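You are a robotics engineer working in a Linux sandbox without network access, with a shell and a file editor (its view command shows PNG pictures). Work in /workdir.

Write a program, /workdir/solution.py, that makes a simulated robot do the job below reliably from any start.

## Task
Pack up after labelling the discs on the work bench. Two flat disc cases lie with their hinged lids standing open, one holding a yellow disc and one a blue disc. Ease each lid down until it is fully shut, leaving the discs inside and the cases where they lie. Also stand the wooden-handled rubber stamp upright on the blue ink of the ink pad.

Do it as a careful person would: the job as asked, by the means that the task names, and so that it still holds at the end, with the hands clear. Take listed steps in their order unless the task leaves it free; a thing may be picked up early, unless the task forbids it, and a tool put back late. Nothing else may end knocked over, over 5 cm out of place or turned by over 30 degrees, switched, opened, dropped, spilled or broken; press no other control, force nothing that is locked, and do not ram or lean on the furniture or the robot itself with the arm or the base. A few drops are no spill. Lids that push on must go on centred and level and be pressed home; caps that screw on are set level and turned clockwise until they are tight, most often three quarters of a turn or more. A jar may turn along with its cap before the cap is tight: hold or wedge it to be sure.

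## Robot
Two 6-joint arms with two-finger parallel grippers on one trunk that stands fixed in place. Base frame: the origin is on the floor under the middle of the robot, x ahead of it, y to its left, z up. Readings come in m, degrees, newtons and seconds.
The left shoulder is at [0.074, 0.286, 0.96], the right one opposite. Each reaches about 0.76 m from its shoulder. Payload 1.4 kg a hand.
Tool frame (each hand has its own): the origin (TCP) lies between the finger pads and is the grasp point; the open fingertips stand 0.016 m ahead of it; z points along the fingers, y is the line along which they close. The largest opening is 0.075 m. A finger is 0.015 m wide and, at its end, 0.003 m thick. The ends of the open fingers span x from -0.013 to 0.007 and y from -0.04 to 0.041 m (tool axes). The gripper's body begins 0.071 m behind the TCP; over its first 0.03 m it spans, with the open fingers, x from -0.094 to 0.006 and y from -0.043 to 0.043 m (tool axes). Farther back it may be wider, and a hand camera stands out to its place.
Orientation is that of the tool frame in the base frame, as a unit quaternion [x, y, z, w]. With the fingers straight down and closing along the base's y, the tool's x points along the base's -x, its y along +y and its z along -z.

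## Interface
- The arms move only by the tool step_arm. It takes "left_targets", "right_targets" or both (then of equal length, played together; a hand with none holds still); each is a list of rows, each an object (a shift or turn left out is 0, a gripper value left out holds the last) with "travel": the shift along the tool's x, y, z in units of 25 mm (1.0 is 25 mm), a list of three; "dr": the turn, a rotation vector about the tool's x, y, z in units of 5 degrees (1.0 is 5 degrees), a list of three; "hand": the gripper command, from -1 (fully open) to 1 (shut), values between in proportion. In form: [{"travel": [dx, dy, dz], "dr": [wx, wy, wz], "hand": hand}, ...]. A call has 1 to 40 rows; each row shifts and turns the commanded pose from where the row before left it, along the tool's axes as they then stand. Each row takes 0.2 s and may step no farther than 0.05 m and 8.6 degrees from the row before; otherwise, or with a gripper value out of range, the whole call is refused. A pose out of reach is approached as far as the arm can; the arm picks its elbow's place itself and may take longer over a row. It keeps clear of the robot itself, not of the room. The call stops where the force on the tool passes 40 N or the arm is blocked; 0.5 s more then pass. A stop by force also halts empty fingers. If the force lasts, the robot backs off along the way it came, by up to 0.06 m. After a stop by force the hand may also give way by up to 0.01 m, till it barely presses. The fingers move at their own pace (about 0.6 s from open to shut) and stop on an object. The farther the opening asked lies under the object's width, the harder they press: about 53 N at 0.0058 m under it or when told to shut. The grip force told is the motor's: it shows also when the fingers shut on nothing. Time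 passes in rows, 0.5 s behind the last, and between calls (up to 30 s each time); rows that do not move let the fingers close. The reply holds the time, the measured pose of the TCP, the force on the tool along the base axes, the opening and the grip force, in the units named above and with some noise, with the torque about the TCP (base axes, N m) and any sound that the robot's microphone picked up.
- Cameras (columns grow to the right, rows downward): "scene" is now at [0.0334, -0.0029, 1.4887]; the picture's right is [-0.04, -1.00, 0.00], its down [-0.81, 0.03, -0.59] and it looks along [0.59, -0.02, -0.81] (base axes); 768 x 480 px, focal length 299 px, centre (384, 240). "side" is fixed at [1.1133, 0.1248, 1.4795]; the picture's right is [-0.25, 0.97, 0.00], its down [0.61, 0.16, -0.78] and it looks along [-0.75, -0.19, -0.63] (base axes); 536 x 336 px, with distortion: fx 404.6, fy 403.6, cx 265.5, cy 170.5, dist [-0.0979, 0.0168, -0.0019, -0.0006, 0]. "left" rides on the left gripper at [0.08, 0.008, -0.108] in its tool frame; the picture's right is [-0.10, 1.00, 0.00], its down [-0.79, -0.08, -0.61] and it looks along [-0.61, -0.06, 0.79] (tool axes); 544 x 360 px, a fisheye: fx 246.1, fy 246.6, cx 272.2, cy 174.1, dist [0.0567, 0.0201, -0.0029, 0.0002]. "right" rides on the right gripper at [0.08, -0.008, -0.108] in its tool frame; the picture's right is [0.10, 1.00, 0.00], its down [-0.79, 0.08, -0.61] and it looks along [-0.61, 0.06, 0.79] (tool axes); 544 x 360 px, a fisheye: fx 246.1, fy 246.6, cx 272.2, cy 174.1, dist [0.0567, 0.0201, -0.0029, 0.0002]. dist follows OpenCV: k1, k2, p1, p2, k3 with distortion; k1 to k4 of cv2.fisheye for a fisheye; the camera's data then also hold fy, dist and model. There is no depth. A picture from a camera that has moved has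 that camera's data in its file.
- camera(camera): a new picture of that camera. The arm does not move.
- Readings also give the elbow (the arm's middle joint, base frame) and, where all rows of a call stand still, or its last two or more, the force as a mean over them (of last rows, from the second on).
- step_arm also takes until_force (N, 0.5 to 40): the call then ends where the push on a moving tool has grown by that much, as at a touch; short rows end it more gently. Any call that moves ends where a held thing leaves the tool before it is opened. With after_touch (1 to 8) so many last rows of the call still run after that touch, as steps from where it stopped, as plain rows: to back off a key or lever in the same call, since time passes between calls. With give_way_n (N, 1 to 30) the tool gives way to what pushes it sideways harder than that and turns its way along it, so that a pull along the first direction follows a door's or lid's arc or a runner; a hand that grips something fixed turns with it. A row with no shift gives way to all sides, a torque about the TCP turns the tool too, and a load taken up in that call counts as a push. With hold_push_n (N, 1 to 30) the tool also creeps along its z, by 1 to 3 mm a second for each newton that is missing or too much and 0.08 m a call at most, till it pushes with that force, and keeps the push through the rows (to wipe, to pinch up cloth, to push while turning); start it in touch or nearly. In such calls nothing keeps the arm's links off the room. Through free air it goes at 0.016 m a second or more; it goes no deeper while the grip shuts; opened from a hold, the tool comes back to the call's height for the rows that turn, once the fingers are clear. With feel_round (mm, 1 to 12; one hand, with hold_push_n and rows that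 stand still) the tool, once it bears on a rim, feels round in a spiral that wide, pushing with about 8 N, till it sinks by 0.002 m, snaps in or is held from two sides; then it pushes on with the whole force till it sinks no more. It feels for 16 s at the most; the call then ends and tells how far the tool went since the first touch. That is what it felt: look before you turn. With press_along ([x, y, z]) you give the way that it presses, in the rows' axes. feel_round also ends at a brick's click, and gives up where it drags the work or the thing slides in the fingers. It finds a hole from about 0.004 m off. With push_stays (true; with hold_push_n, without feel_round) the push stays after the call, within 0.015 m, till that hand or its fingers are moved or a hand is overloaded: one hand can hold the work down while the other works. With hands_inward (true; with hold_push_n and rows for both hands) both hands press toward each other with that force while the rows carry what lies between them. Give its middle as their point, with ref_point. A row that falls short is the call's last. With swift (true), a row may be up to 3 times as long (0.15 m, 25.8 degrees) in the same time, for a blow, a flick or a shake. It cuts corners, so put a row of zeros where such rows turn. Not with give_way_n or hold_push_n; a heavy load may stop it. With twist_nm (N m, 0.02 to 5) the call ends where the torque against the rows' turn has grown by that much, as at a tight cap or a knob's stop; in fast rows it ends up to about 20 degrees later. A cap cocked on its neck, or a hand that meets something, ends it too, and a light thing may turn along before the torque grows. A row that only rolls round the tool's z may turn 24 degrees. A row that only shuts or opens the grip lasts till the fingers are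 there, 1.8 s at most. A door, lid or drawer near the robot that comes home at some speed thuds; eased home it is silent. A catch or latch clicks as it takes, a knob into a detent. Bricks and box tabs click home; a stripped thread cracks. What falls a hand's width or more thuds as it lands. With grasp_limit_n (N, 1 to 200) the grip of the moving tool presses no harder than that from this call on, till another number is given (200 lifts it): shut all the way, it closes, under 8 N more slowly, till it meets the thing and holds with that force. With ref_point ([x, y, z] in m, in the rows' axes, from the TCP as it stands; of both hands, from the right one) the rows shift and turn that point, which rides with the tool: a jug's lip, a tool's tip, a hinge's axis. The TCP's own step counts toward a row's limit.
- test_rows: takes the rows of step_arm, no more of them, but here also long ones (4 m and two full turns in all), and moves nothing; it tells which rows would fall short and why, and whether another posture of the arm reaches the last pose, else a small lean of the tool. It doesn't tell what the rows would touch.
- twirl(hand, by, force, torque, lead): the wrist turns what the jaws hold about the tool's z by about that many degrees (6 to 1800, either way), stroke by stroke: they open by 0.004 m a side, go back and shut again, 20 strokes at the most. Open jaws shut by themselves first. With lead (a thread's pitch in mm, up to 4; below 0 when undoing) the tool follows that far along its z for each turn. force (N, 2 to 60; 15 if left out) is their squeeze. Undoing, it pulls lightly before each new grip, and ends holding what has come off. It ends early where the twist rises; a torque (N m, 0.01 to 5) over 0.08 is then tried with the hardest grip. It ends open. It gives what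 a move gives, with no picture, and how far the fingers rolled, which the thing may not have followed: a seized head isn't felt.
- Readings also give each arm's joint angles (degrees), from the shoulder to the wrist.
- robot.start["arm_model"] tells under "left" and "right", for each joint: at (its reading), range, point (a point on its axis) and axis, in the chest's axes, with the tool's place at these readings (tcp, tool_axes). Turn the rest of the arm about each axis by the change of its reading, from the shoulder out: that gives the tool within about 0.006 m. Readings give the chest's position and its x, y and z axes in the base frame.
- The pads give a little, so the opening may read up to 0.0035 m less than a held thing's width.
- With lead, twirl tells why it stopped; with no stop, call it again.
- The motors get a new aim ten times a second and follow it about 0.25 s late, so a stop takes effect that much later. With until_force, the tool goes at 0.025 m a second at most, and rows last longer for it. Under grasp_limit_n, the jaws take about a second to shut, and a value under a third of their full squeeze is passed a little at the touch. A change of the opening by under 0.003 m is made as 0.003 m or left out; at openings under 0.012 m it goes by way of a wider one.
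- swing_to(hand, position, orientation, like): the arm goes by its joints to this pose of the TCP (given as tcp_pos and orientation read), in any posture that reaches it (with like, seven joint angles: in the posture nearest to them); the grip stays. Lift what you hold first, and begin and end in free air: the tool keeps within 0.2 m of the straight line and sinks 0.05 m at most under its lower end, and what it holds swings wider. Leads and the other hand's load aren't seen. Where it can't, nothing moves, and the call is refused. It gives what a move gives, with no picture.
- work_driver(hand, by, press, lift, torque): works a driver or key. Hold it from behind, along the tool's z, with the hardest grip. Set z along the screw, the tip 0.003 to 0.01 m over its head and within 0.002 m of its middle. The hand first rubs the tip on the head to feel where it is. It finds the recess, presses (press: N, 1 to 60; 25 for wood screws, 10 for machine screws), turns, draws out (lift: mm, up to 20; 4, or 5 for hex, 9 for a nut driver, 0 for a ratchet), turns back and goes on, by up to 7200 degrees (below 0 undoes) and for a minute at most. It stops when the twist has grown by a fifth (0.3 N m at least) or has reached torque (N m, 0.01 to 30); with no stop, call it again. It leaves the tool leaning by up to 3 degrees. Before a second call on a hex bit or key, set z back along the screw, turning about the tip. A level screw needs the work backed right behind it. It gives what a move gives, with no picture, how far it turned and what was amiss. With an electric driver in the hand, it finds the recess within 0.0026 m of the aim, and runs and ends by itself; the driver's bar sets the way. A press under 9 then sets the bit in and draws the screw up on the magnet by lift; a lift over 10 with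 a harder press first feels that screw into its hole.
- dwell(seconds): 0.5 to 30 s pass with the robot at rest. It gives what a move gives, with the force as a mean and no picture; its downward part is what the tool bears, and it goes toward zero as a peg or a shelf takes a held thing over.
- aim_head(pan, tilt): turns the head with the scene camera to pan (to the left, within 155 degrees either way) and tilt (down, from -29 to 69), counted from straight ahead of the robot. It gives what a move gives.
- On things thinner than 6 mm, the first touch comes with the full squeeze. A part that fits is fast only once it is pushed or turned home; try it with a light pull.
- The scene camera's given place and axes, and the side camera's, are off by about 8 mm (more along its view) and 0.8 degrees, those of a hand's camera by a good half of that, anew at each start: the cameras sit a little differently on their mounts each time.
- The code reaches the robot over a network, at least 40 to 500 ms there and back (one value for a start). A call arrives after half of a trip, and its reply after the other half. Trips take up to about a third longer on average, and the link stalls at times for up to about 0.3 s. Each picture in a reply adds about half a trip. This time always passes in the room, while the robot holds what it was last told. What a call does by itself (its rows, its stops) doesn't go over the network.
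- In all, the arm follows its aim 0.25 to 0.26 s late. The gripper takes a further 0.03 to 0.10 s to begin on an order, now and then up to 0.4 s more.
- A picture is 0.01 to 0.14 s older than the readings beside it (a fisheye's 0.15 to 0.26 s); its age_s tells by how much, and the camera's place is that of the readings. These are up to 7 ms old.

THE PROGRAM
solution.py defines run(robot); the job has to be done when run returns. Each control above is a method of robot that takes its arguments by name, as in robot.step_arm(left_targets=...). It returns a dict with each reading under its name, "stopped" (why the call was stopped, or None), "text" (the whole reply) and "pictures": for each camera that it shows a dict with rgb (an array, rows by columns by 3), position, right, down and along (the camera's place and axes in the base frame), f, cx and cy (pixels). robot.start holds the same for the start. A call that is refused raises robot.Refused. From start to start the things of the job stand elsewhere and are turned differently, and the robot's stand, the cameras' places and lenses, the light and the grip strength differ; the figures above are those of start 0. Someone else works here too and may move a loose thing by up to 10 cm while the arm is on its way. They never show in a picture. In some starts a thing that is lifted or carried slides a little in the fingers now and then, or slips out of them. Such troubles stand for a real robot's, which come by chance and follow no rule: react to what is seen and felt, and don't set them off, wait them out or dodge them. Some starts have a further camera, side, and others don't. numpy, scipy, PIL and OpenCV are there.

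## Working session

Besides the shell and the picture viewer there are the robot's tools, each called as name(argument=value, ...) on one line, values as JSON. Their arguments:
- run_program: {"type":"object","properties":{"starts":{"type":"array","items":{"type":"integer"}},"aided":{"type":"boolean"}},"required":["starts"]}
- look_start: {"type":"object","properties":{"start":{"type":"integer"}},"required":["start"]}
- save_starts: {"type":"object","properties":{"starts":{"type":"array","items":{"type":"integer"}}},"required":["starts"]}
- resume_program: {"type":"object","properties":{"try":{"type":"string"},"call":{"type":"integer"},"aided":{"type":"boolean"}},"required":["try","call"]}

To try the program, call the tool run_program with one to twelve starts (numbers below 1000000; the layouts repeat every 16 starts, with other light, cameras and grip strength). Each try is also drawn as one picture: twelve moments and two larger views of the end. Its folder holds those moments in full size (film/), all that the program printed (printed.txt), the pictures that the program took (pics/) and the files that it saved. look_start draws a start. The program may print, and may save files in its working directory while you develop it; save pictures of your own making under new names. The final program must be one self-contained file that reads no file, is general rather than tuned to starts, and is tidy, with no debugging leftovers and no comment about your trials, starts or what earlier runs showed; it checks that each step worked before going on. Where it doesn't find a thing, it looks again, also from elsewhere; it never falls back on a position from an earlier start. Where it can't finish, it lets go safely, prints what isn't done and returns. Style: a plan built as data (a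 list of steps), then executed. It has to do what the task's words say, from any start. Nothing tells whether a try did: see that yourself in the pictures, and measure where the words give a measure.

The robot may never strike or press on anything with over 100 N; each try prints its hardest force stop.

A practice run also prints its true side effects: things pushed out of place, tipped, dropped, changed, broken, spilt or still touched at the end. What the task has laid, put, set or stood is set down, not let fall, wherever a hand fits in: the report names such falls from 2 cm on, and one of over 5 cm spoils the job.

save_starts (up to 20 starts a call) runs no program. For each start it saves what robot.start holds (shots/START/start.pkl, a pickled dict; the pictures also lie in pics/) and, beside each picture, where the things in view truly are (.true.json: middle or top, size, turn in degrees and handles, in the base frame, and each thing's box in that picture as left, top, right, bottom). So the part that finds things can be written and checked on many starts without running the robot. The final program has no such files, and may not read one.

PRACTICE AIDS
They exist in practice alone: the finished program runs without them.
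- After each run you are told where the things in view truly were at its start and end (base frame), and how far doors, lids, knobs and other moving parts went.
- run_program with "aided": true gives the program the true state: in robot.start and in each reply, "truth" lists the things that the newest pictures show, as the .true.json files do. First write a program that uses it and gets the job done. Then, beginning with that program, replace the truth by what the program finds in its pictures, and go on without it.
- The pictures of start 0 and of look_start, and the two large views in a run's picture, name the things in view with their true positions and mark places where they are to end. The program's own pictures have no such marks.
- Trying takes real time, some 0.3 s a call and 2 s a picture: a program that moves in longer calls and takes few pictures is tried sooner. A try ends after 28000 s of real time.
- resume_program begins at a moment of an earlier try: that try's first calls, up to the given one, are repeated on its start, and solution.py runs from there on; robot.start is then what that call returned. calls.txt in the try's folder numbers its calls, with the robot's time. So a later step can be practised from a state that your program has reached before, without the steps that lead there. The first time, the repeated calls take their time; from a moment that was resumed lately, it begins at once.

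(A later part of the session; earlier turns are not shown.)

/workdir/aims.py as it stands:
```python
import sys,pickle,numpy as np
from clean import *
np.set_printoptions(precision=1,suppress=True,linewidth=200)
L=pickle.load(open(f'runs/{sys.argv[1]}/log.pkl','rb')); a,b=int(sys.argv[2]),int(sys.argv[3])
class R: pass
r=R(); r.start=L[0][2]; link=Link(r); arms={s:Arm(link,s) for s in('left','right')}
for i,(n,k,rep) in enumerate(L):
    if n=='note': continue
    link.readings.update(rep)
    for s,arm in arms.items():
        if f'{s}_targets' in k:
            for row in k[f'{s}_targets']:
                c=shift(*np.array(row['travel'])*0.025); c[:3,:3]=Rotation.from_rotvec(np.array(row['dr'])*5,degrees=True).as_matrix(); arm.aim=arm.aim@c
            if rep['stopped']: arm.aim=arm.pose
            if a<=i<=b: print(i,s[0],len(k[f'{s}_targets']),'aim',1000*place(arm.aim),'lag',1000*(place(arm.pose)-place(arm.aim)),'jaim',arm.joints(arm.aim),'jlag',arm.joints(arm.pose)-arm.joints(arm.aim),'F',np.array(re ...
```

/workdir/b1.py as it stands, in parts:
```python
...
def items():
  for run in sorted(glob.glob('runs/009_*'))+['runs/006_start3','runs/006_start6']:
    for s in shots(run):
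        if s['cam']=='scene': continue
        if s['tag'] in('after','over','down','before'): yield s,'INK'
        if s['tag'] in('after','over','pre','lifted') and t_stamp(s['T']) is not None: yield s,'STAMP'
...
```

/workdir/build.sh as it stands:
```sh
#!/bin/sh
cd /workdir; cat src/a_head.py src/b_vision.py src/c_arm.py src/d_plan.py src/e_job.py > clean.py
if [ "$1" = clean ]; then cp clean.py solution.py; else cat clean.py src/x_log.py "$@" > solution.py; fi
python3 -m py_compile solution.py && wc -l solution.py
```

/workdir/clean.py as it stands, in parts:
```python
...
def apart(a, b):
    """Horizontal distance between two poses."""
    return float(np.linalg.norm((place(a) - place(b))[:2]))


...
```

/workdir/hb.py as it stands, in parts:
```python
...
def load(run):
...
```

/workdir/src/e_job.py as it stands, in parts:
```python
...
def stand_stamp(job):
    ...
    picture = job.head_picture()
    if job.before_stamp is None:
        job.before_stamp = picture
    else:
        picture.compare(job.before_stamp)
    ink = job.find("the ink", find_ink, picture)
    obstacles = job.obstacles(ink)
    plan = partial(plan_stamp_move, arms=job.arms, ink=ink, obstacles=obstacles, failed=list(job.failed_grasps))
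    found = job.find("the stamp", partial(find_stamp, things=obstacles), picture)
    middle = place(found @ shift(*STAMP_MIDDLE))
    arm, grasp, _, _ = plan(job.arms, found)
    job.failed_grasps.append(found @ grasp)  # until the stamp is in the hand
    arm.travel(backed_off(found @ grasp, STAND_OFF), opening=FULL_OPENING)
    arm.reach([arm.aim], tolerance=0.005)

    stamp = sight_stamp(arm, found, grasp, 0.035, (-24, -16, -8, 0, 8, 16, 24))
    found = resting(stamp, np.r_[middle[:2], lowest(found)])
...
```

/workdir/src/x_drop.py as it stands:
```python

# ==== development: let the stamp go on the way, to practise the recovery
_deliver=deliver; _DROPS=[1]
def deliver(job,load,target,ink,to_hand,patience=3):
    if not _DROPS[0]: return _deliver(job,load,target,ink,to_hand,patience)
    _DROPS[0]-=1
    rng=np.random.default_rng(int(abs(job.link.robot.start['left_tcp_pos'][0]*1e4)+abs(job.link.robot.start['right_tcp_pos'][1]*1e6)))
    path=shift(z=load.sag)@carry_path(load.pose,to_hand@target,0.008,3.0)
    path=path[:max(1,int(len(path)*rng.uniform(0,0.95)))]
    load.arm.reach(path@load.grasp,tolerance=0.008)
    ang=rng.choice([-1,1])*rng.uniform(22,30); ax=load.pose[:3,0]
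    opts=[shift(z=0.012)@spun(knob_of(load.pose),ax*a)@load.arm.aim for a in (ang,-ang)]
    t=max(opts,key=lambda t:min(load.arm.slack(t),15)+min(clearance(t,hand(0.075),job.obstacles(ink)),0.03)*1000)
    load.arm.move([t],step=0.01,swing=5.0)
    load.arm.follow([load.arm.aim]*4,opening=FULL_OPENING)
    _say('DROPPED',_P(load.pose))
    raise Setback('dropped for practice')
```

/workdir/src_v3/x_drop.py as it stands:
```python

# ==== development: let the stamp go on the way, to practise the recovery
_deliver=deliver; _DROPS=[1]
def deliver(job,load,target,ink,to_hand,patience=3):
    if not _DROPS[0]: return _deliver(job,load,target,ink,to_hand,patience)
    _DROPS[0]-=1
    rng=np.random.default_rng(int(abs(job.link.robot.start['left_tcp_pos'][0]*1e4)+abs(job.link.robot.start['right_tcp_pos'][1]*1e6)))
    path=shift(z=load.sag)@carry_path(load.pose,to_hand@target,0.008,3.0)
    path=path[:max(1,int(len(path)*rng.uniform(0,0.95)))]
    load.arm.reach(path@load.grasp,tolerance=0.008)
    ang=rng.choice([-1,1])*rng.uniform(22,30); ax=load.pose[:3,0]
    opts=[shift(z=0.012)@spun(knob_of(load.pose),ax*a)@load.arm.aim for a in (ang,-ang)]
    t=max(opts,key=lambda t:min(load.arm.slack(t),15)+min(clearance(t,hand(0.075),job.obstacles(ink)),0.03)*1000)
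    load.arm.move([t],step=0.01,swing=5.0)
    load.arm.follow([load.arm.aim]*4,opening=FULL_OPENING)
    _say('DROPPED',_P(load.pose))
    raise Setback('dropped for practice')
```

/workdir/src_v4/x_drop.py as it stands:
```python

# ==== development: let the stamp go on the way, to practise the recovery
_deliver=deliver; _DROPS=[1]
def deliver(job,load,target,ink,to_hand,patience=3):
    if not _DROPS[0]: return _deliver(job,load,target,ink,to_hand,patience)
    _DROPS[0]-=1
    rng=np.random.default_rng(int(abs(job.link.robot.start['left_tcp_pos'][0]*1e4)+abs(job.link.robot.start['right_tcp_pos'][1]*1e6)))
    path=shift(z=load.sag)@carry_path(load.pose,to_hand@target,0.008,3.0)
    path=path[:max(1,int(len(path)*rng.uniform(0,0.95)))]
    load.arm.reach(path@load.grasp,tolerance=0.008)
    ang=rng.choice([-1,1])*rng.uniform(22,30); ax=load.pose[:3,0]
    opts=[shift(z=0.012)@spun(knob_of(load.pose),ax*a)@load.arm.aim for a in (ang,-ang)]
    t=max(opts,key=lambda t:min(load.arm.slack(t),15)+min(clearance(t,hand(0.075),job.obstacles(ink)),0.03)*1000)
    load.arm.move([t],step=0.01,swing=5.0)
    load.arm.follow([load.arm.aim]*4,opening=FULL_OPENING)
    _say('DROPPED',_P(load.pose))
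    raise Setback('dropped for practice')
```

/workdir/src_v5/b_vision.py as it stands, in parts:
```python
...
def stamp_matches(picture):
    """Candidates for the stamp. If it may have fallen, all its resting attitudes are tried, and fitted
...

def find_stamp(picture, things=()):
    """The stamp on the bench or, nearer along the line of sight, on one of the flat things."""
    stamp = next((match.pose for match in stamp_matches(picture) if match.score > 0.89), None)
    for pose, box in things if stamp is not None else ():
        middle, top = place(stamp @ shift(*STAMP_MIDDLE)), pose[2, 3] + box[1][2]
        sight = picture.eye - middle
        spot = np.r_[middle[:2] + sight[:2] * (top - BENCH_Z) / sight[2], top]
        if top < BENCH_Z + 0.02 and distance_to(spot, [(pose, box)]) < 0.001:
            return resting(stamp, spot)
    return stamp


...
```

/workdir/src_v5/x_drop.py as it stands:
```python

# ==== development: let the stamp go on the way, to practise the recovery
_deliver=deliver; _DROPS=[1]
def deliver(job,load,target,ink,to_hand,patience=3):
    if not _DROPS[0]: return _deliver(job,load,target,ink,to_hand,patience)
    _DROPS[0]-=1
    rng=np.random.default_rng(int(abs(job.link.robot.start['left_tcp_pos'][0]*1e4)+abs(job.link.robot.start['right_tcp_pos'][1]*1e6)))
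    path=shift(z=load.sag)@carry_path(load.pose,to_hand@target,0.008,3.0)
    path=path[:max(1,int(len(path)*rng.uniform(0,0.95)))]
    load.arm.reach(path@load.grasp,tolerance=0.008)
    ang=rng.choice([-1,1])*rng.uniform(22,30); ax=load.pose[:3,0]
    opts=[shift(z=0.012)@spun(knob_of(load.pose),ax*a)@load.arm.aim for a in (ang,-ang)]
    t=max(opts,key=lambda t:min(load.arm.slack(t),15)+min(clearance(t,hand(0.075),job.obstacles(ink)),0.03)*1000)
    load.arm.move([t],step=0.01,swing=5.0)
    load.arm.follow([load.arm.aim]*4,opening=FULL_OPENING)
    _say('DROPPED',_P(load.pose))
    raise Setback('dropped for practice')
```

```bash
cd /workdir && ./build.sh src/x_drop.py; sed -n '14,60p' runs/034_start255/rep.txt | cut -c1-200; cat runs/034_start255/printed.txt | head -20
```

```text
1431 solution.py
   77 #30 plan_stamp_move right cost 0.0 tilt 51 -> (624 -16 774 h51 l0)  [0.2s]
   82 #36 search_near 0.59 (351 -52 757 h148 l1) plain d [ 1.9 -0.8  0.1] TRUE [0.347, -0.053, 0.821] tilt 0 [0.2s]
   85 #40 search_near 0.62 (349 -53 757 h149 l0) plain d [-1.3  0.7 -0.1] TRUE [0.347, -0.053, 0.821] tilt 0 [0.2s]
   87 #43 search_near 0.64 (349 -53 758 h149 l0) plain d [ 0.5 -0.3  1.1] TRUE [0.347, -0.053, 0.821] tilt 0 [0.2s]
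   91 #44 take_stamp (349 -53 758 h149 l0) droop [-2.8 -1.8  0. ] gap 0.0294 kit [-3.4 -0.5 -4.7] [1.1s]
   94 #48 search_near 0.59 (347 -53 793 h149 l1) plain d [-1.4 -0.3  0.2] TRUE [0.346, -0.054, 0.856] tilt 1 [0.4s]
   94 #48 look  gap 0.0294 kit [-3.5  0.8 -4.9] pose (347 -54 794 h149 l1) [0.4s]
  103 #51 DROPPED (520 -34 823 h99 l26)
  110 #54 find_ink (619 -16 774 h52 l0)  [0.9s]
  110 #54 find_stamp_on_ink None  [0.6s]
  110 #55 find_ink (619 -16 774 h51 l0)  [1.0s]
  110 #55   stamp_matches 1.09 (499 20 775 h-162 l90) next 0.77
  110 #55 find_stamp (499 20 775 h-162 l90)  [10.4s]
  110 #55 plan_stamp_move right cost 27.3 BLOCK tilt -180 -> (390 -17 775 h-120 l90)  [15.2s]
  145 #59 search_near 0.55 (498 6 787 h-157 l99) plain d [ -3.9 -15.9   7. ] TRUE [0.477, 0.067, 0.786] tilt 97 [0.4s]
  145 #59 plan_stamp_move right cost 27.2 BLOCK tilt -180 -> (390 -17 775 h-120 l90)  [14.1s]
  164 #65 search_near 0.54 (501 5 785 h-153 l96) plain d [ 3.6 -3.8 -3.9] TRUE [0.477, 0.067, 0.786] tilt 97 [0.2s]
  167 #69 search_near 0.49 (509 10 777 h-149 l89) plain d [ 7.3  1.5 -5.3] TRUE [0.477, 0.067, 0.786] tilt 97 [0.3s]
  170 #73 search_near 0.43 (521 21 776 h-144 l90) plain d [ 8.2  9.6 -2. ] TRUE [0.478, 0.067, 0.786] tilt 97 [0.3s]
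  172 #76 search_near 0.39 (506 14 790 h-137 l95) plain d [-16.5  -9.4  12.2] TRUE [0.49, 0.073, 0.786] tilt 96 [0.2s]
  175 #81 search_near 0.37 (517 33 782 h-127 l94) plain d [ 9.4 14.7 -7.1] TRUE [0.49, 0.073, 0.786] tilt 96 [0.3s]
  175 #81 take_stamp SETBACK the stamp is not where it was
  183 #84 find_ink (619 -16 774 h51 l0)  [0.8s]
  183 #84 find_stamp_on_ink None  [0.4s]
  183 #85 find_ink (619 -16 774 h51 l0)  [0.7s]
  183 #85   stamp_matches 1.15 (507 26 775 h-165 l90) next 0.80
  183 #85 find_stamp (507 26 775 h-165 l90)  [9.8s]
  183 #85 plan_stamp_move right cost 28.7 BLOCK tilt -180 -> (440 -68 775 h-120 l90)  [14.2s]
  216 #89 search_near 0.60 (510 10 778 h-164 l95) plain d [  1.9 -15.6   0.2] TRUE [0.49, 0.073, 0.786] tilt 96 [0.3s]
  216 #89 plan_stamp_move right cost 28.6 BLOCK tilt -180 -> (440 -68 775 h-120 l90)  [14.0s]
  235 #95 search_near 0.57 (515 11 773 h-159 l91) plain d [ 3.3 -1.5 -5.8] TRUE [0.49, 0.073, 0.786] tilt 96 [0.2s]
  239 #100 search_near 0.51 (519 13 777 h-155 l91) plain d [0.9 0.2 4. ] TRUE [0.49, 0.073, 0.786] tilt 96 [0.3s]
  244 #106 search_near 0.46 (522 17 781 h-157 l95) plain d [5.4 4.5 2.5] TRUE [0.492, 0.073, 0.786] tilt 96 [0.2s]
  248 #112 search_near 0.51 (531 26 778 h-151 l95) plain d [ 8.   7.1 -3.2] TRUE [0.493, 0.074, 0.786] tilt 96 [0.2s]
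  251 #116 search_near 0.39 (532 24 779 h-163 l94) plain d [ 9.4 -0.3  0.7] TRUE [0.505, 0.079, 0.786] tilt 96 [0.2s]
  254 #121 search_near 0.44 (535 12 787 h-160 l96) plain d [  1.6 -14.    4.7] TRUE [0.517, 0.075, 0.786] tilt 96 [0.2s]
  254 #121 take_stamp SETBACK the fingers do not settle round the stamp
  263 #124 find_ink (619 -16 774 h51 l0)  [0.8s]
  263 #124 find_stamp_on_ink None  [0.5s]
  263 #125 find_ink (619 -16 774 h51 l0)  [0.7s]
  263 #125   stamp_matches 0.81 (266 194 760 h91 l0) next 0.77
  263 #125 find_stamp None  [8.9s]
  263 #126   stamp_matches 0.91 (266 194 760 h89 l0) next 0.91
  263 #126 find_stamp (266 194 760 h89 l0)  [7.1s]
  263 #126 plan_stamp_move right cost 0.0 tilt 48 -> (619 -16 774 h51 l0)  [0.2s]
  289 #130 search_near 0.33 (260 156 779 h92 l14) plain d [-20.7 -38.7  16.9] TRUE [0.517, 0.075, 0.786] tilt 96 [0.4s]
  297 #133 find_ink (619 -16 774 h51 l0)  [0.8s]
Setback: dropped for practice
Setback: the stamp is not where it was
Setback: the fingers do not settle round the stamp
Setback: the stamp is not where it was
Setback: the stamp is not where it was
Setback: the stamp is not where it was
Setback: the stamp is not where it was
Setback: the stamp is not where it was
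Setback: the stamp is not where it was
Setback: the stamp is not where it was
Setback: the stamp is not where it was
Setback: the stamp is not where it was
Not done: stand the stamp on the ink
```

run_program(starts=[252,253,268,269,270,271], aided=true)

```text
start 252: the program ran to its end; ended at 314 s after 157 calls; force stops 0; side effects: none; picture: runs/036_start252/film.png
truly, at the start (base frame, m): mix disc case lid middle [0.5, -0.247, 0.833], turned to 100.0 degrees (shut 0.0, open 170.0); backup disc case lid middle [0.5, 0.103, 0.833], turned to 100.0 degrees (shut 0.0, open 170.0); rubber stamp middle [0.417, 0.052, 0.799], turned 86.0 degrees; ink pad top [0.687, 0.027, 0.774], turned 31.0 degrees; backup disc middle [0.5, 0.18, 0.765], turned -180.0 degrees; backup disc case middle [0.5, 0.172, 0.764], turned -180.0 degrees; mix disc case middle [0.5, -0.178, 0.764], turned -180.0 degrees; mix disc middle [0.5, -0.17, 0.765], turned -180.0 degrees
truly, at the end (base frame, m): mix disc case lid middle [0.5, -0.172, 0.77], turned to -0.0 degrees (shut 0.0, open 170.0); backup disc case lid middle [0.5, 0.178, 0.77], turned to -0.0 degrees (shut 0.0, open 170.0); rubber stamp middle [0.693, 0.029, 0.813], turned -147.0 degrees; ink pad top [0.689, 0.026, 0.774], turned 31.0 degrees; track sheet middle [0.58, 0.44, 0.76], turned -86.0 degrees
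truly, parts that move: mix disc case lid turns from 0 (shut) to 170 (open) degrees: 100 at the start, -0 to 100 on the way, -0 at the end; backup disc case lid turns from 0 (shut) to 170 (open) degrees: 100 at the start, -0 to 100 on the way, -0 at the end; desk fan vanes turns from 0 (shut) to 180 (open) degrees: -0 at the start, -0 to -0 on the way, -0 at the end; desk fan speed dial turns from 0 (shut) to 120 (open) degrees: 0 at the start, 0 to 0 on the way, 0 at the end; kitchen scale tare button slides from 0 (shut) to 2 (open) mm: -0 at the start, -0 to -0 on the way, -0 at the end; spray bottle trigger turns from 0 (shut) to 20 (open) degrees: -0 at the start, -0 to -0 on the way, -0 at the end
Setback: dropped for practice
Both cases are shut and the stamp stands on the ink.

start 253: the program ran to its end; ended at 182 s after 88 calls; force stops 0; side effects: none; picture: runs/036_start253/film.png
truly, at the start (base frame, m): mix disc case lid middle [0.55, -0.297, 0.833], turned to 100.0 degrees (shut 0.0, open 170.0); backup disc case lid middle [0.55, 0.053, 0.833], turned to 100.0 degrees (shut 0.0, open 170.0); rubber stamp middle [0.363, -0.058, 0.799], turned -168.0 degrees; ink pad top [0.637, -0.025, 0.774], turned 106.0 degrees; backup disc case middle [0.55, 0.122, 0.764], turned -180.0 degrees; backup disc middle [0.55, 0.13, 0.765], turned -180.0 degrees; ink pad middle [0.602, -0.035, 0.768], turned 106.0 degrees
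truly, at the end (base frame, m): mix disc case lid middle [0.55, -0.222, 0.77], turned to -0.0 degrees (shut 0.0, open 170.0); backup disc case lid middle [0.55, 0.128, 0.77], turned to -0.0 degrees (shut 0.0, open 170.0); rubber stamp middle [0.643, -0.018, 0.813], turned 107.0 degrees; ink pad top [0.64, -0.023, 0.774], turned 107.0 degrees
truly, parts that move: mix disc case lid turns from 0 (shut) to 170 (open) degrees: 100 at the start, -0 to 100 on the way, -0 at the end; backup disc case lid turns from 0 (shut) to 170 (open) degrees: 100 at the start, -0 to 100 on the way, -0 at the end; desk fan vanes turns from 0 (shut) to 180 (open) degrees: -0 at the start, -0 to -0 on the way, -0 at the end; desk fan speed dial turns from 0 (shut) to 120 (open) degrees: 0 at the start, 0 to 0 on the way, 0 at the end; kitchen scale tare button slides from 0 (shut) to 2 (open) mm: -0 at the start, -0 to -0 on the way, -0 at the end; spray bottle trigger turns from 0 (shut) to 20 (open) degrees: -0 at the start, -0 to -0 on the way, -0 at the end
Setback: dropped for practice
Both cases are shut and the stamp stands on the ink.

start 268: the program ran to its end; ended at 214 s after 104 calls; force stops 0; side effects: none; picture: runs/036_start268/film.png
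truly, at the start (base frame, m): mix disc case lid middle [0.5, -0.247, 0.833], turned to 100.0 degrees (shut 0.0, open 170.0); backup disc case lid middle [0.5, 0.103, 0.833], turned to 100.0 degrees (shut 0.0, open 170.0); rubber stamp middle [0.417, 0.052, 0.799], turned 86.0 degrees; ink pad top [0.687, 0.027, 0.774], turned 31.0 degrees; backup disc case middle [0.5, 0.172, 0.764], turned -180.0 degrees; backup disc middle [0.5, 0.18, 0.765], turned -180.0 degrees; mix disc case middle [0.5, -0.178, 0.764], turned -180.0 degrees; mix disc middle [0.5, -0.17, 0.765], turned -180.0 degrees
truly, at the end (base frame, m): mix disc case lid middle [0.486, -0.165, 0.77], turned to -0.0 degrees (shut 0.0, open 170.0); backup disc case lid middle [0.5, 0.178, 0.77], turned to -0.0 degrees (shut 0.0, open 170.0); rubber stamp middle [0.687, 0.029, 0.813], turned -150.0 degrees; ink pad top [0.688, 0.028, 0.774], turned 31.0 degrees; track sheet middle [0.58, 0.44, 0.76], turned -86.0 degrees; mix disc case middle [0.486, -0.172, 0.764], turned 180.0 degrees
truly, parts that move: mix disc case lid turns from 0 (shut) to 170 (open) degrees: 100 at the start, -0 to 100 on the way, -0 at the end; backup disc case lid turns from 0 (shut) to 170 (open) degrees: 100 at the start, -0 to 100 on the way, -0 at the end; desk fan vanes turns from 0 (shut) to 180 (open) degrees: -0 at the start, -0 to -0 on the way, -0 at the end; desk fan speed dial turns from 0 (shut) to 120 (open) degrees: 0 at the start, 0 to 0 on the way, 0 at the end; kitchen scale tare button slides from 0 (shut) to 2 (open) mm: -0 at the start, -0 to -0 on the way, -0 at the end; spray bottle trigger turns from 0 (shut) to 20 (open) degrees: -0 at the start, -0 to -0 on the way, -0 at the end
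Setback: dropped for practice
Both cases are shut and the stamp stands on the ink.

start 269: the program ran to its end; ended at 238 s after 111 calls; force stops 0; side effects: none; picture: runs/036_start269/film.png
truly, at the start (base frame, m): mix disc case lid middle [0.55, -0.297, 0.833], turned to 100.0 degrees (shut 0.0, open 170.0); backup disc case lid middle [0.55, 0.053, 0.833], turned to 100.0 degrees (shut 0.0, open 170.0); rubber stamp middle [0.363, -0.058, 0.799], turned -168.0 degrees; ink pad top [0.637, -0.025, 0.774], turned 106.0 degrees; backup disc case middle [0.55, 0.122, 0.764], turned -180.0 degrees; backup disc middle [0.55, 0.13, 0.765], turned -180.0 degrees; ink pad middle [0.602, -0.035, 0.768], turned 106.0 degrees
truly, at the end (base frame, m): mix disc case lid middle [0.55, -0.221, 0.77], turned to -0.0 degrees (shut 0.0, open 170.0); backup disc case lid middle [0.55, 0.129, 0.77], turned to -0.0 degrees (shut 0.0, open 170.0); rubber stamp middle [0.643, -0.024, 0.813], turned 109.0 degrees; ink pad top [0.638, -0.025, 0.774], turned 107.0 degrees
truly, parts that move: mix disc case lid turns from 0 (shut) to 170 (open) degrees: 100 at the start, -0 to 100 on the way, -0 at the end; backup disc case lid turns from 0 (shut) to 170 (open) degrees: 100 at the start, -0 to 100 on the way, -0 at the end; desk fan vanes turns from 0 (shut) to 180 (open) degrees: -0 at the start, -0 to -0 on the way, -0 at the end; desk fan speed dial turns from 0 (shut) to 120 (open) degrees: 0 at the start, 0 to 0 on the way, 0 at the end; kitchen scale tare button slides from 0 (shut) to 2 (open) mm: -0 at the start, -0 to -0 on the way, -0 at the end; spray bottle trigger turns from 0 (shut) to 20 (open) degrees: -0 at the start, -0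 to -0 on the way, -0 at the end
Setback: dropped for practice
Both cases are shut and the stamp stands on the ink.

start 270: the program ran to its end; ended at 215 s after 100 calls; force stops 0; side effects: none; picture: runs/036_start270/film.png
truly, at the start (base frame, m): mix disc case lid middle [0.5, -0.297, 0.833], turned to 100.0 degrees (shut 0.0, open 170.0); backup disc case lid middle [0.5, 0.053, 0.833], turned to 100.0 degrees (shut 0.0, open 170.0); rubber stamp middle [0.433, -0.017, 0.799], turned -70.0 degrees; ink pad top [0.571, -0.071, 0.774], turned -87.0 degrees; backup disc case middle [0.5, 0.122, 0.764], turned -180.0 degrees; backup disc middle [0.5, 0.13, 0.765], turned -180.0 degrees; mix disc case middle [0.5, -0.228, 0.764], turned -180.0 degrees; mix disc middle [0.5, -0.22, 0.765], turned -180.0 degrees; ink pad middle [0.607, -0.069, 0.768], turned -87.0 degrees
truly, at the end (base frame, m): mix disc case lid middle [0.5, -0.222, 0.77], turned to -0.0 degrees (shut 0.0, open 170.0); backup disc case lid middle [0.5, 0.128, 0.77], turned to -0.0 degrees (shut 0.0, open 170.0); rubber stamp middle [0.584, -0.068, 0.813], turned 90.0 degrees; ink pad top [0.577, -0.071, 0.774], turned -87.0 degrees; mix disc case middle [0.5, -0.228, 0.764], turned -180.0 degrees; mix disc middle [0.5, -0.22, 0.765], turned -180.0 degrees; track sheet middle [0.58, 0.39, 0.76], turned -86.0 degrees
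truly, parts that move: mix disc case lid turns from 0 (shut) to 170 (open) degrees: 100 at the start, -0 to 100 on the way, -0 at the end; backup disc case lid turns from 0 (shut) to 170 (open) degrees: 100 at the start, -0 to 100 on the way, -0 at the end; desk fan vanes turns from 0 (shut) to 180 (open) degrees: -0 at the start, -0 to -0 on the way, -0 at the end; desk fan speed dial turns from 0 (shut) to 120 (open) degrees: 0 at the start, 0 to 0 on the way, 0 at the end; kitchen scale tare button slides from 0 (shut) to 2 (open) mm: -0 at the start, -0 to -0 on the way, -0 at the end; spray bottle trigger turns from 0 (shut) to 20 (open) degrees: -0 at the start, -0 to -0 on the way, -0 at the end
Setback: dropped for practice
Both cases are shut and the stamp stands on the ink.

start 271: the program ran to its end; ended at 191 s after 92 calls; force stops 0; side effects: none; picture: runs/036_start271/film.png
truly, at the start (base frame, m): mix disc case lid middle [0.5, -0.297, 0.833], turned to 100.0 degrees (shut 0.0, open 170.0); backup disc case lid middle [0.5, 0.053, 0.833], turned to 100.0 degrees (shut 0.0, open 170.0); rubber stamp middle [0.347, -0.053, 0.799], turned 147.0 degrees; ink pad top [0.627, -0.028, 0.774], turned -129.0 degrees; backup disc middle [0.5, 0.13, 0.765], turned -180.0 degrees; backup disc case middle [0.5, 0.122, 0.764], turned -180.0 degrees; mix disc case middle [0.5, -0.228, 0.764], turned -180.0 degrees; mix disc middle [0.5, -0.22, 0.765], turned -180.0 degrees
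truly, at the end (base frame, m): mix disc case lid middle [0.5, -0.222, 0.77], turned to -0.0 degrees (shut 0.0, open 170.0); backup disc case lid middle [0.5, 0.129, 0.77], turned to -0.0 degrees (shut 0.0, open 170.0); rubber stamp middle [0.631, -0.025, 0.813], turned 51.0 degrees; ink pad top [0.629, -0.027, 0.774], turned -129.0 degrees; track sheet middle [0.58, 0.39, 0.76], turned -86.0 degrees; mix disc case middle [0.5, -0.228, 0.764], turned -180.0 degrees; mix disc middle [0.5, -0.22, 0.765], turned -180.0 degrees
truly, parts that move: mix disc case lid turns from 0 (shut) to 170 (open) degrees: 100 at the start, -0 to 100 on the way, -0 at the end; backup disc case lid turns from 0 (shut) to 170 (open) degrees: 100 at the start, -0 to 100 on the way, -0 at the end; desk fan vanes turns from 0 (shut) to 180 (open) degrees: -0 at the start, -0 to -0 on the way, -0 at the end; desk fan speed dial turns from 0 (shut) to 120 (open) degrees: 0 at the start, 0 to 0 on the way, 0 at the end; kitchen scale tare button slides from 0 (shut) to 2 (open) mm: -0 at the start, -0 to -0 on the way, -0 at the end; spray bottle trigger turns from 0 (shut) to 20 (open) degrees: -0 at the start, -0 to -0 on the way, -0 at the end
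Setback: dropped for practice
Both cases are shut and the stamp stands on the ink.
```

```bash
cd /workdir && python3 - <<'E'
import pickle
L=pickle.load(open('runs/036_start268/log.pkl','rb'))
last=None
for i,(n,k,r) in enumerate(L):
    for t in r.get('truth',[]) or []:
        if t['name'] in('mix disc case','mix disc case lid'):
            m=(t['name'],t.get('middle'),t.get('turned_to',t.get('turn')))
            if t['name']=='mix disc case' and m!=last: print(i,n,m); last=m
E
cut -c1-180 runs/036_start268/rep.txt | head -50
```

```text
0 start ('mix disc case', None, None)
    6 #5 find_ink (700 15 774 h-149 l0)  [0.9s]
    6 #5   stamp_matches 1.34 (431 42 760 h77 l0) next 0.61
    6 #5 find_stamp (431 42 760 h77 l0)  [2.0s]
   26 #12   !! dwell None click
   32 #16 find_ink (700 15 774 h-149 l0)  [0.8s]
   32 #16   stamp_matches 1.41 (430 41 760 h81 l0) next 0.59
   32 #16 find_stamp (430 41 760 h81 l0)  [2.2s]
   55 #23   !! dwell None click
   62 #27 find_ink (700 15 774 h-149 l0)  [0.7s]
   62 #27   stamp_matches 1.38 (431 42 760 h86 l0) next 0.56
   62 #27 find_stamp (431 42 760 h86 l0)  [1.8s]
   62 #27 plan_stamp_move left cost 3.4 tilt 60 -> (700 15 774 h31 l0)  [0.2s]
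   72 #31 search_near 0.66 (425 48 765 h87 l2) plain d [-7.   7.4  5.4] TRUE [0.417, 0.052, 0.821] tilt 0 [0.4s]
   72 #31 plan_stamp_move left cost 3.4 tilt 60 -> (700 15 774 h31 l0)  [0.1s]
   77 #37 search_near 0.66 (422 50 766 h87 l0) plain d [-0.7 -1.4  0.5] TRUE [0.417, 0.052, 0.821] tilt 0 [0.2s]
   80 #41 search_near 0.63 (423 51 764 h87 l0) plain d [ 0.5  1.1 -1.5] TRUE [0.417, 0.052, 0.821] tilt 0 [0.2s]
   83 #45 search_near 0.61 (423 50 763 h92 l4) plain d [-3.  -2.5 -1.3] TRUE [0.417, 0.052, 0.821] tilt 0 [0.2s]
   86 #49 search_near 0.60 (422 49 763 h93 l1) plain d [ 1.6  0.  -0.5] TRUE [0.417, 0.052, 0.821] tilt 0 [0.3s]
   89 #50 take_stamp (421 49 763 h93 l0) droop [-0.   5.7  0. ] gap 0.0297 kit [-3.6  0.7 -0.7] [1.6s]
   92 #54 search_near 0.55 (418 49 801 h92 l3) plain d [-0.4 -2.   0.9] TRUE [0.416, 0.051, 0.858] tilt 2 [0.4s]
   92 #54 look  gap 0.0297 kit [-3.8 -0.6 -1.9] pose (419 49 800 h92 l2) [0.4s]
   98 #57 DROPPED (445 43 831 h82 l24)
  106 #60 find_ink (701 15 774 h-149 l0)  [0.9s]
  106 #60 find_stamp_on_ink None  [0.5s]
  106 #61 find_ink (700 15 774 h-149 l0)  [0.7s]
  106 #61   stamp_matches 1.27 (441 -25 794 h82 l107) next 0.67
  106 #61 find_stamp (441 -25 794 h82 l107)  [10.1s]
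  106 #61 plan_stamp_move right cost 21.9 tilt -66 -> (460 0 760 h-30 l0)  [7.5s]
  134 #65 search_near 0.58 (427 -10 786 h85 l107) plain d [-12.3  15.   -7.8] TRUE [0.422, -0.071, 0.775] tilt 108 [0.4s]
  134 #65 plan_stamp_move right cost 20.3 tilt 72 -> (700 15 774 h31 l0)  [6.9s]
  151 #69 search_near 0.48 (429 -7 780 h95 l110) plain d [ 1.8  2.6 -7.2] TRUE [0.422, -0.071, 0.775] tilt 108 [0.3s]
  154 #73 search_near 0.49 (427 -8 784 h97 l110) plain d [-1.  -0.8  4.7] TRUE [0.422, -0.071, 0.775] tilt 108 [0.2s]
  159 #79 search_near 0.45 (429 -7 784 h89 l108) plain d [0.9 0.9 2.4] TRUE [0.422, -0.071, 0.775] tilt 108 [0.2s]
  162 #83 search_near 0.48 (429 -8 787 h89 l110) plain d [ 0.8 -1.4  3.2] TRUE [0.422, -0.071, 0.775] tilt 108 [0.2s]
  165 #84 take_stamp (429 -8 784 h86 l107) droop [0. 0. 0.] gap 0.0299 kit [-9.2 -9.7  5.9] [0.9s]
  170 #89 search_near 0.60 (430 -8 847 h101 l107) plain d [ 9.6 -0.3  4. ] TRUE [0.431, -0.068, 0.832] tilt 108 [0.2s]
  170 #89 look  gap 0.0299 kit [-6.7  0.1  3.4] pose (430 -8 847 h101 l107) [0.2s]
  182 #93 search_near 0.69 (653 1 814 h30 l3) plain d [ 1.7  1.7 -0.1] TRUE [0.647, 0.0, 0.88] tilt 0 [0.3s]
  182 #93 look  gap 0.0299 kit [-7.3  0.4  5.1] pose (653 1 814 h30 l2) [0.3s]
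  182 #94 find_ink (699 16 774 h-150 l0)  [0.8s]
  182 #95 search_near 0.56 (692 26 766 h-149 l1) ink d [  2.   -5.5 -20.1] [0.2s]
  187 #99 search_near 0.70 (695 26 795 h30 l1) plain d [ 0.6  0.3 -0. ] TRUE [0.688, 0.022, 0.861] tilt 2 [0.3s]
  187 #99 look  gap 0.0299 kit [-7.4  0.2  5.6] pose (695 26 795 h31 l1) [0.3s]
  187 #100 find_ink (700 16 774 h-148 l0)  [0.6s]
  187 #101 search_near 0.60 (692 31 768 h-150 l1) ink d [-0.1  4.9  1.8] [0.1s]
  190 #104 search_near 0.69 (692 31 793 h30 l1) plain d [-0.1  0.   0.2] TRUE [0.686, 0.027, 0.859] tilt 2 [0.3s]
  190 #104 look  gap 0.0299 kit [-7.3  0.2  5.4] pose (692 31 793 h31 l1) [0.4s]
  190 #105 find_ink (700 16 774 h-148 l0)  [0.7s]
  190 #106 search_near 0.61 (693 31 767 h-149 l1) ink d [ 0.5  0.1 -0.4] [0.1s]
  200 #115 touch_down True [17.5 55.5] lag [ 0.7 -0.7  7.6] [0.0s]
```

View /workdir/runs/036_start268/film.png

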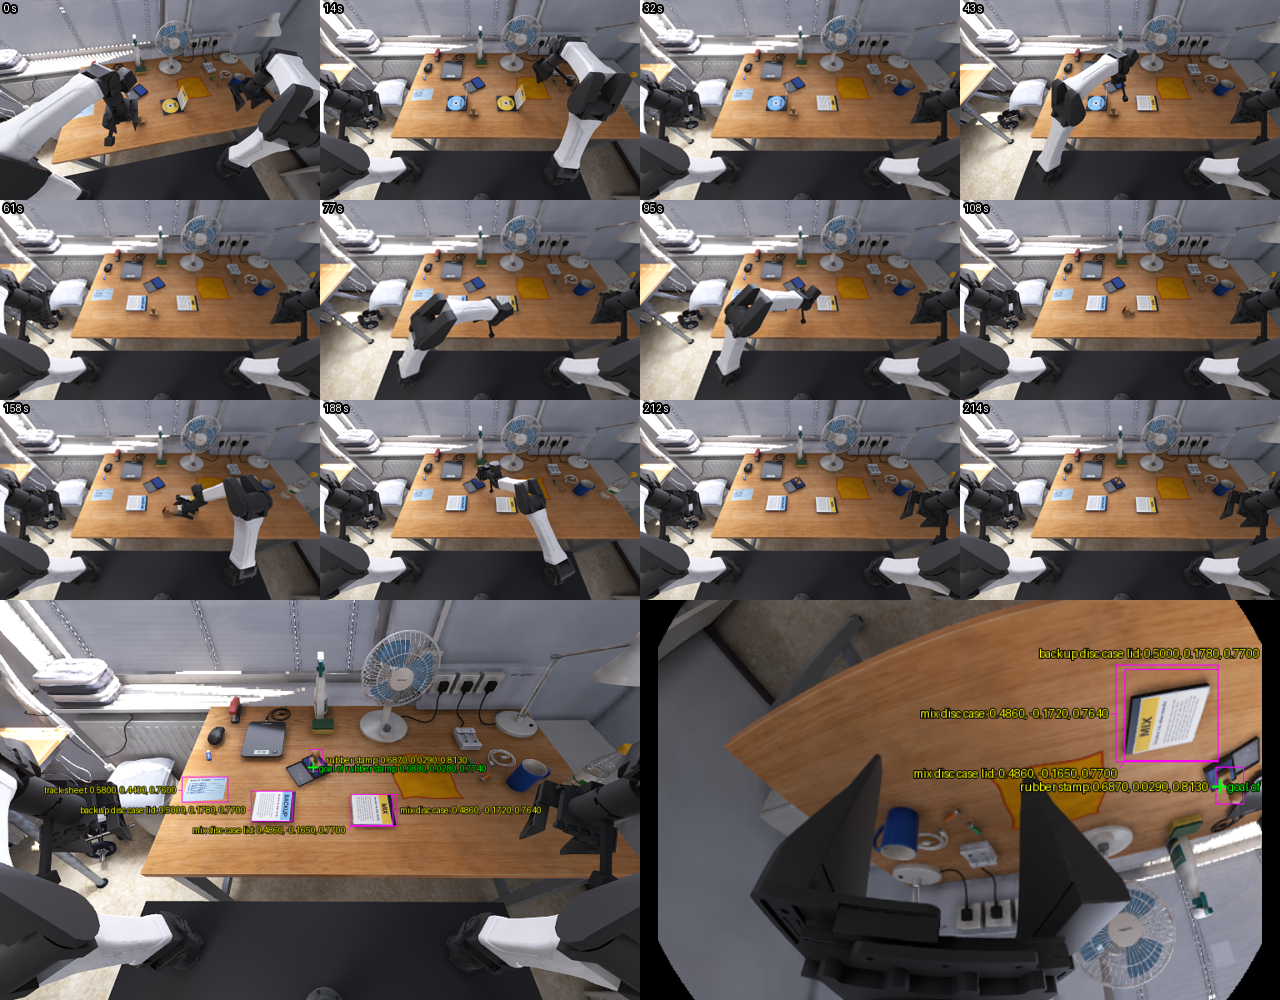

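```bash
cd /workdir && python3 - <<'E'
import pickle
L=pickle.load(open('runs/036_start268/log.pkl','rb'))
last={}
for i,(n,k,r) in enumerate(L):
    for t in r.get('truth',[]) or []:
        if t['name'].startswith('mix'):
            m={a:b for a,b in t.items() if a not in('box','boxes','size','name','camera')}
            m=str(m)[:150]
            if last.get(t['name'])!=m: print(i,n,k.get('camera'),t['name'],m); last[t['name']]=m
E
python3 aims.py 036_start268 60 92 | cut -c1-175
```

```text
0 start None mix disc case lid {'centre': [0.5, -0.247, 0.833], 'handles': [[0.5, -0.258, 0.894]], 'moves': 'turns', 'axis': [1.0, 0.0, 0.0], 'pivot': [0.5, -0.236, 0.77], 'now': 10
0 start None mix disc case {'centre': [0.5, -0.178, 0.764], 'yaw': -180.0, 'tilt': 0, 'foot_top_z': [0.76, 0.768]}
0 start None mix disc {'centre': [0.5, -0.17, 0.765], 'yaw': -180.0, 'tilt': 0, 'foot_top_z': [0.764, 0.765]}
11 step_arm None mix disc case lid {'centre': [0.5, -0.173, 0.784], 'handles': [[0.5, -0.113, 0.798]], 'moves': 'turns', 'axis': [1.0, 0.0, 0.0], 'pivot': [0.5, -0.236, 0.77], 'now': 13
12 dwell None mix disc case lid {'centre': [0.5, -0.172, 0.77], 'handles': [[0.5, -0.11, 0.77]], 'moves': 'turns', 'axis': [1.0, 0.0, 0.0], 'pivot': [0.5, -0.236, 0.77], 'now': -0.0,
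12 dwell None mix disc case {'centre': [0.5, -0.179, 0.764], 'yaw': -180.0, 'tilt': 0, 'foot_top_z': [0.76, 0.768]}
80 step_arm None mix disc case lid {'centre': [0.502, -0.17, 0.77], 'handles': [[0.503, -0.108, 0.77]], 'moves': 'turns', 'axis': [1.0, -0.01, 0.0], 'pivot': [0.502, -0.234, 0.77], 'now
80 step_arm None mix disc {'centre': [0.502, -0.168, 0.765], 'yaw': 180.0, 'tilt': 0, 'foot_top_z': [0.764, 0.765]}
80 step_arm None mix disc case {'centre': [0.502, -0.177, 0.764], 'yaw': 180.0, 'tilt': 0, 'foot_top_z': [0.76, 0.768]}
81 step_arm None mix disc case lid {'centre': [0.504, -0.169, 0.77], 'handles': [[0.505, -0.107, 0.77]], 'moves': 'turns', 'axis': [1.0, -0.01, 0.0], 'pivot': [0.504, -0.233, 0.77], 'no
81 step_arm None mix disc {'centre': [0.504, -0.167, 0.765], 'yaw': 180.0, 'tilt': 0, 'foot_top_z': [0.764, 0.765]}
81 step_arm None mix disc case {'centre': [0.504, -0.175, 0.764], 'yaw': 180.0, 'tilt': 0, 'foot_top_z': [0.76, 0.768]}
84 step_arm None mix disc case lid {'centre': [0.489, -0.165, 0.77], 'handles': [[0.49, -0.103, 0.77]], 'moves': 'turns', 'axis': [1.0, -0.01, 0.0], 'pivot': [0.489, -0.229, 0.77], 'now
84 step_arm None mix disc {'centre': [0.489, -0.163, 0.765], 'yaw': 179.0, 'tilt': 0, 'foot_top_z': [0.764, 0.765]}
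84 step_arm None mix disc case {'centre': [0.489, -0.172, 0.764], 'yaw': 179.0, 'tilt': 0, 'foot_top_z': [0.76, 0.769]}
85 step_arm None mix disc case lid {'centre': [0.486, -0.165, 0.77], 'handles': [[0.487, -0.103, 0.77]], 'moves': 'turns', 'axis': [1.0, -0.01, 0.0], 'pivot': [0.486, -0.229, 0.77], 'no
85 step_arm None mix disc {'centre': [0.486, -0.163, 0.765], 'yaw': 179.0, 'tilt': 0, 'foot_top_z': [0.764, 0.765]}
85 step_arm None mix disc case {'centre': [0.486, -0.172, 0.764], 'yaw': 180.0, 'tilt': 0, 'foot_top_z': [0.76, 0.768]}
62 r 27 aim [ 424.7 -137.3  857.9] lag [ 4.  -2.   4.6] jaim [ 13.9  22.4 110.2  29.3  37.4 -61.7] jlag [-0.3 -0.3 -0.8  0.6 -0.4  0.2] F [0.6 0.9 3.5]
63 r 2 aim [ 420.8 -135.3  853.2] lag [ 3.2 -3.   3.2] jaim [ 14.4  22.2 111.7  27.6  37.3 -61.2] jlag [-0.5 -0.1 -0.8  0.9 -0.2 -0.5] F [2.8 0.  1.7]
66 r 40 aim [ 416.8 -111.3 1000. ] lag [-0.5  1.2 -0.8] jaim [  9.6  14.2  97.   58.3  33.6 108.6] jlag [ 0.1  0.2  0.  -0.1  0.1 -0.2] F [5.9 1.1 1.9]
67 r 4 aim [ 416.8 -111.3  858.7] lag [-0.6  0.5  5.9] jaim [  9.6  26.  115.6  27.8  33.6 108.6] jlag [ 0.  -1.   0.2  0.3  0.2 -0.2] F [-3.9 -0.1  2.9]
70 r 3 aim [ 420.8 -109.2  844.4] lag [-3.8 -0.8  0.3] jaim [  9.7  29.5 114.2  26.7  33.8 107.1] jlag [ 0.  -0.5  0.6  0.4 -0.1  0.2] F [-3.1 -0.3  0.1]
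71 r 2 aim [ 424.  -108.   850.1] lag [-2.1 -1.2 -0.5] jaim [  9.8  29.2 112.9  28.2  33.7 107.2] jlag [-0.1 -0.4  0.8 -0.4 -0.   0.2] F [-3.6  0.3  0.9]
74 r 6 aim [424.5 -82.6 803.6] lag [-1.8 -2.1  1.6] jaim [ 13.6  37.4 112.7  18.9  33.3 109.7] jlag [-0.3 -0.4  0.4  0.3  0.3 -0.5] F [-3.9 -1.   0.6]
75 r 2 aim [424.2 -81.8 801.6] lag [-0.2 -2.3  3.1] jaim [ 13.7  37.7 112.8  18.4  33.3 109.8] jlag [-0.4 -0.5  0.3  0.3  0.4 -0.7] F [-2.3 -0.9  1.9]
76 r 2 aim [422.6 -81.5 800.1] lag [ 2.7 -1.7  4.8] jaim [ 13.8  37.7 113.3  17.8  33.3 110. ] jlag [-0.4 -0.5 -0.3  0.4  0.3 -0.7] F [-0.2 -0.7  2.4]
77 r 2 aim [419.6 -82.2 798.4] lag [ 2.  -1.5  3.7] jaim [ 13.8  37.5 114.2  17.1  33.3 110. ] jlag [-0.4 -0.4 -0.2  0.4  0.2 -0.7] F [ 0.6 -0.6  1.6]
80 r 4 aim [421.  -64.1 767.6] lag [ 4.8 -1.9  9.1] jaim [ 16.8  42.5 115.4   7.4  32.1 116.3] jlag [-0.5 -1.4  0.3 -0.4  0.2 -0.7] F [-3.9 -2.   6.1]
81 r 2 aim [418.2 -63.8 762.3] lag [ 9.6 -0.8 14.1] jaim [ 17.   43.1 116.2   6.   32.  116.5] jlag [-0.6 -1.9 -0.1 -0.4  0.1 -0.7] F [-1.1 -1.7  7.3]
84 r 4 aim [418.2 -63.8 762.3] lag [15.1  0.8 15.3] jaim [ 17.   43.1 116.2   6.   32.  116.5] jlag [-0.5 -1.6 -0.4 -1.9 -0.  -0.9] F [-0.9 -0.5  5.4]
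85 r 9 aim [418.2 -63.8 819.8] lag [-0.9 -1.  -4.6] jaim [ 17.   32.1 119.4   9.5  31.8 116.2] jlag [-0.1  0.7  0.1 -0.3  0.1  0. ] F [ 3.4  0.3 -2.6]
86 r 5 aim [434.2 -62.  839.8] lag [-5.1 -1.2 -9.1] jaim [ 16.6  31.5 114.   15.8  32.  115.7] jlag [ 0.   0.9  0.5 -0.1 -0.1 -0.3] F [-0.3  1.5 -3.6]
87 r 2 aim [438.4 -61.8 844.2] lag [-4.9 -1.2 -9.2] jaim [ 16.4  31.5 112.6  17.2  32.  115.6] jlag [ 0.   1.   0.4  0.1 -0.1 -0.3] F [-1.5  0.6 -1.5]
90 r 40 aim [607.3 -12.7 882.5] lag [-4.8 -3.7 -3.3] jaim [ 23.3  45.   86.2 -12.2   9.8  26.8] jlag [-0.1 -0.7  1.1  0.7 -0.2 -0. ] F [-5.6 -2.7  0.3]
91 r 11 aim [654.5  -1.6 872.9] lag [-5.2 -0.6 -3.6] jaim [ 22.2  55.3  77.6 -24.4  17.8   2. ] jlag [ 0.2 -0.7  1.3  0.4 -0.5  0.1] F [-6.1 -2.   1.6]
```

```bash
cd /workdir && python3 - <<'E'
p='src/b_vision.py'; s=open(p).read()
old='''def find_stamp(picture, things=()):
    """The stamp on the bench or, nearer along the line of sight, on one of the flat things."""
    stamp = next((match.pose for match in stamp_matches(picture) if match.score > 0.89), None)
'''
new='''def find_stamp(picture, things=(), misses=()):
    """The stamp on the bench or, nearer along the line of sight, on one of the flat things.

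    Each grasp that has missed speaks a little against the matches near it.
    """
    stamp = next((match.pose for match in stamp_matches(picture)
                  if match.score > 0.89 + 0.04 * sum(apart(match.pose, miss) < 0.07 for miss in misses)), None)
'''
assert old in s; open(p,'w').write(s.replace(old,new))
p='src/e_job.py'; s=open(p).read()
old='partial(find_stamp, things=obstacles), picture)'
assert old in s; open(p,'w').write(s.replace(old,'partial(find_stamp, things=obstacles, misses=job.failed_grasps), picture)'))
E
./build.sh src/x_drop.py; python3 lint.py
```

```text
1435 solution.py
long []
trailing []
unused ['_', '__init__']
```

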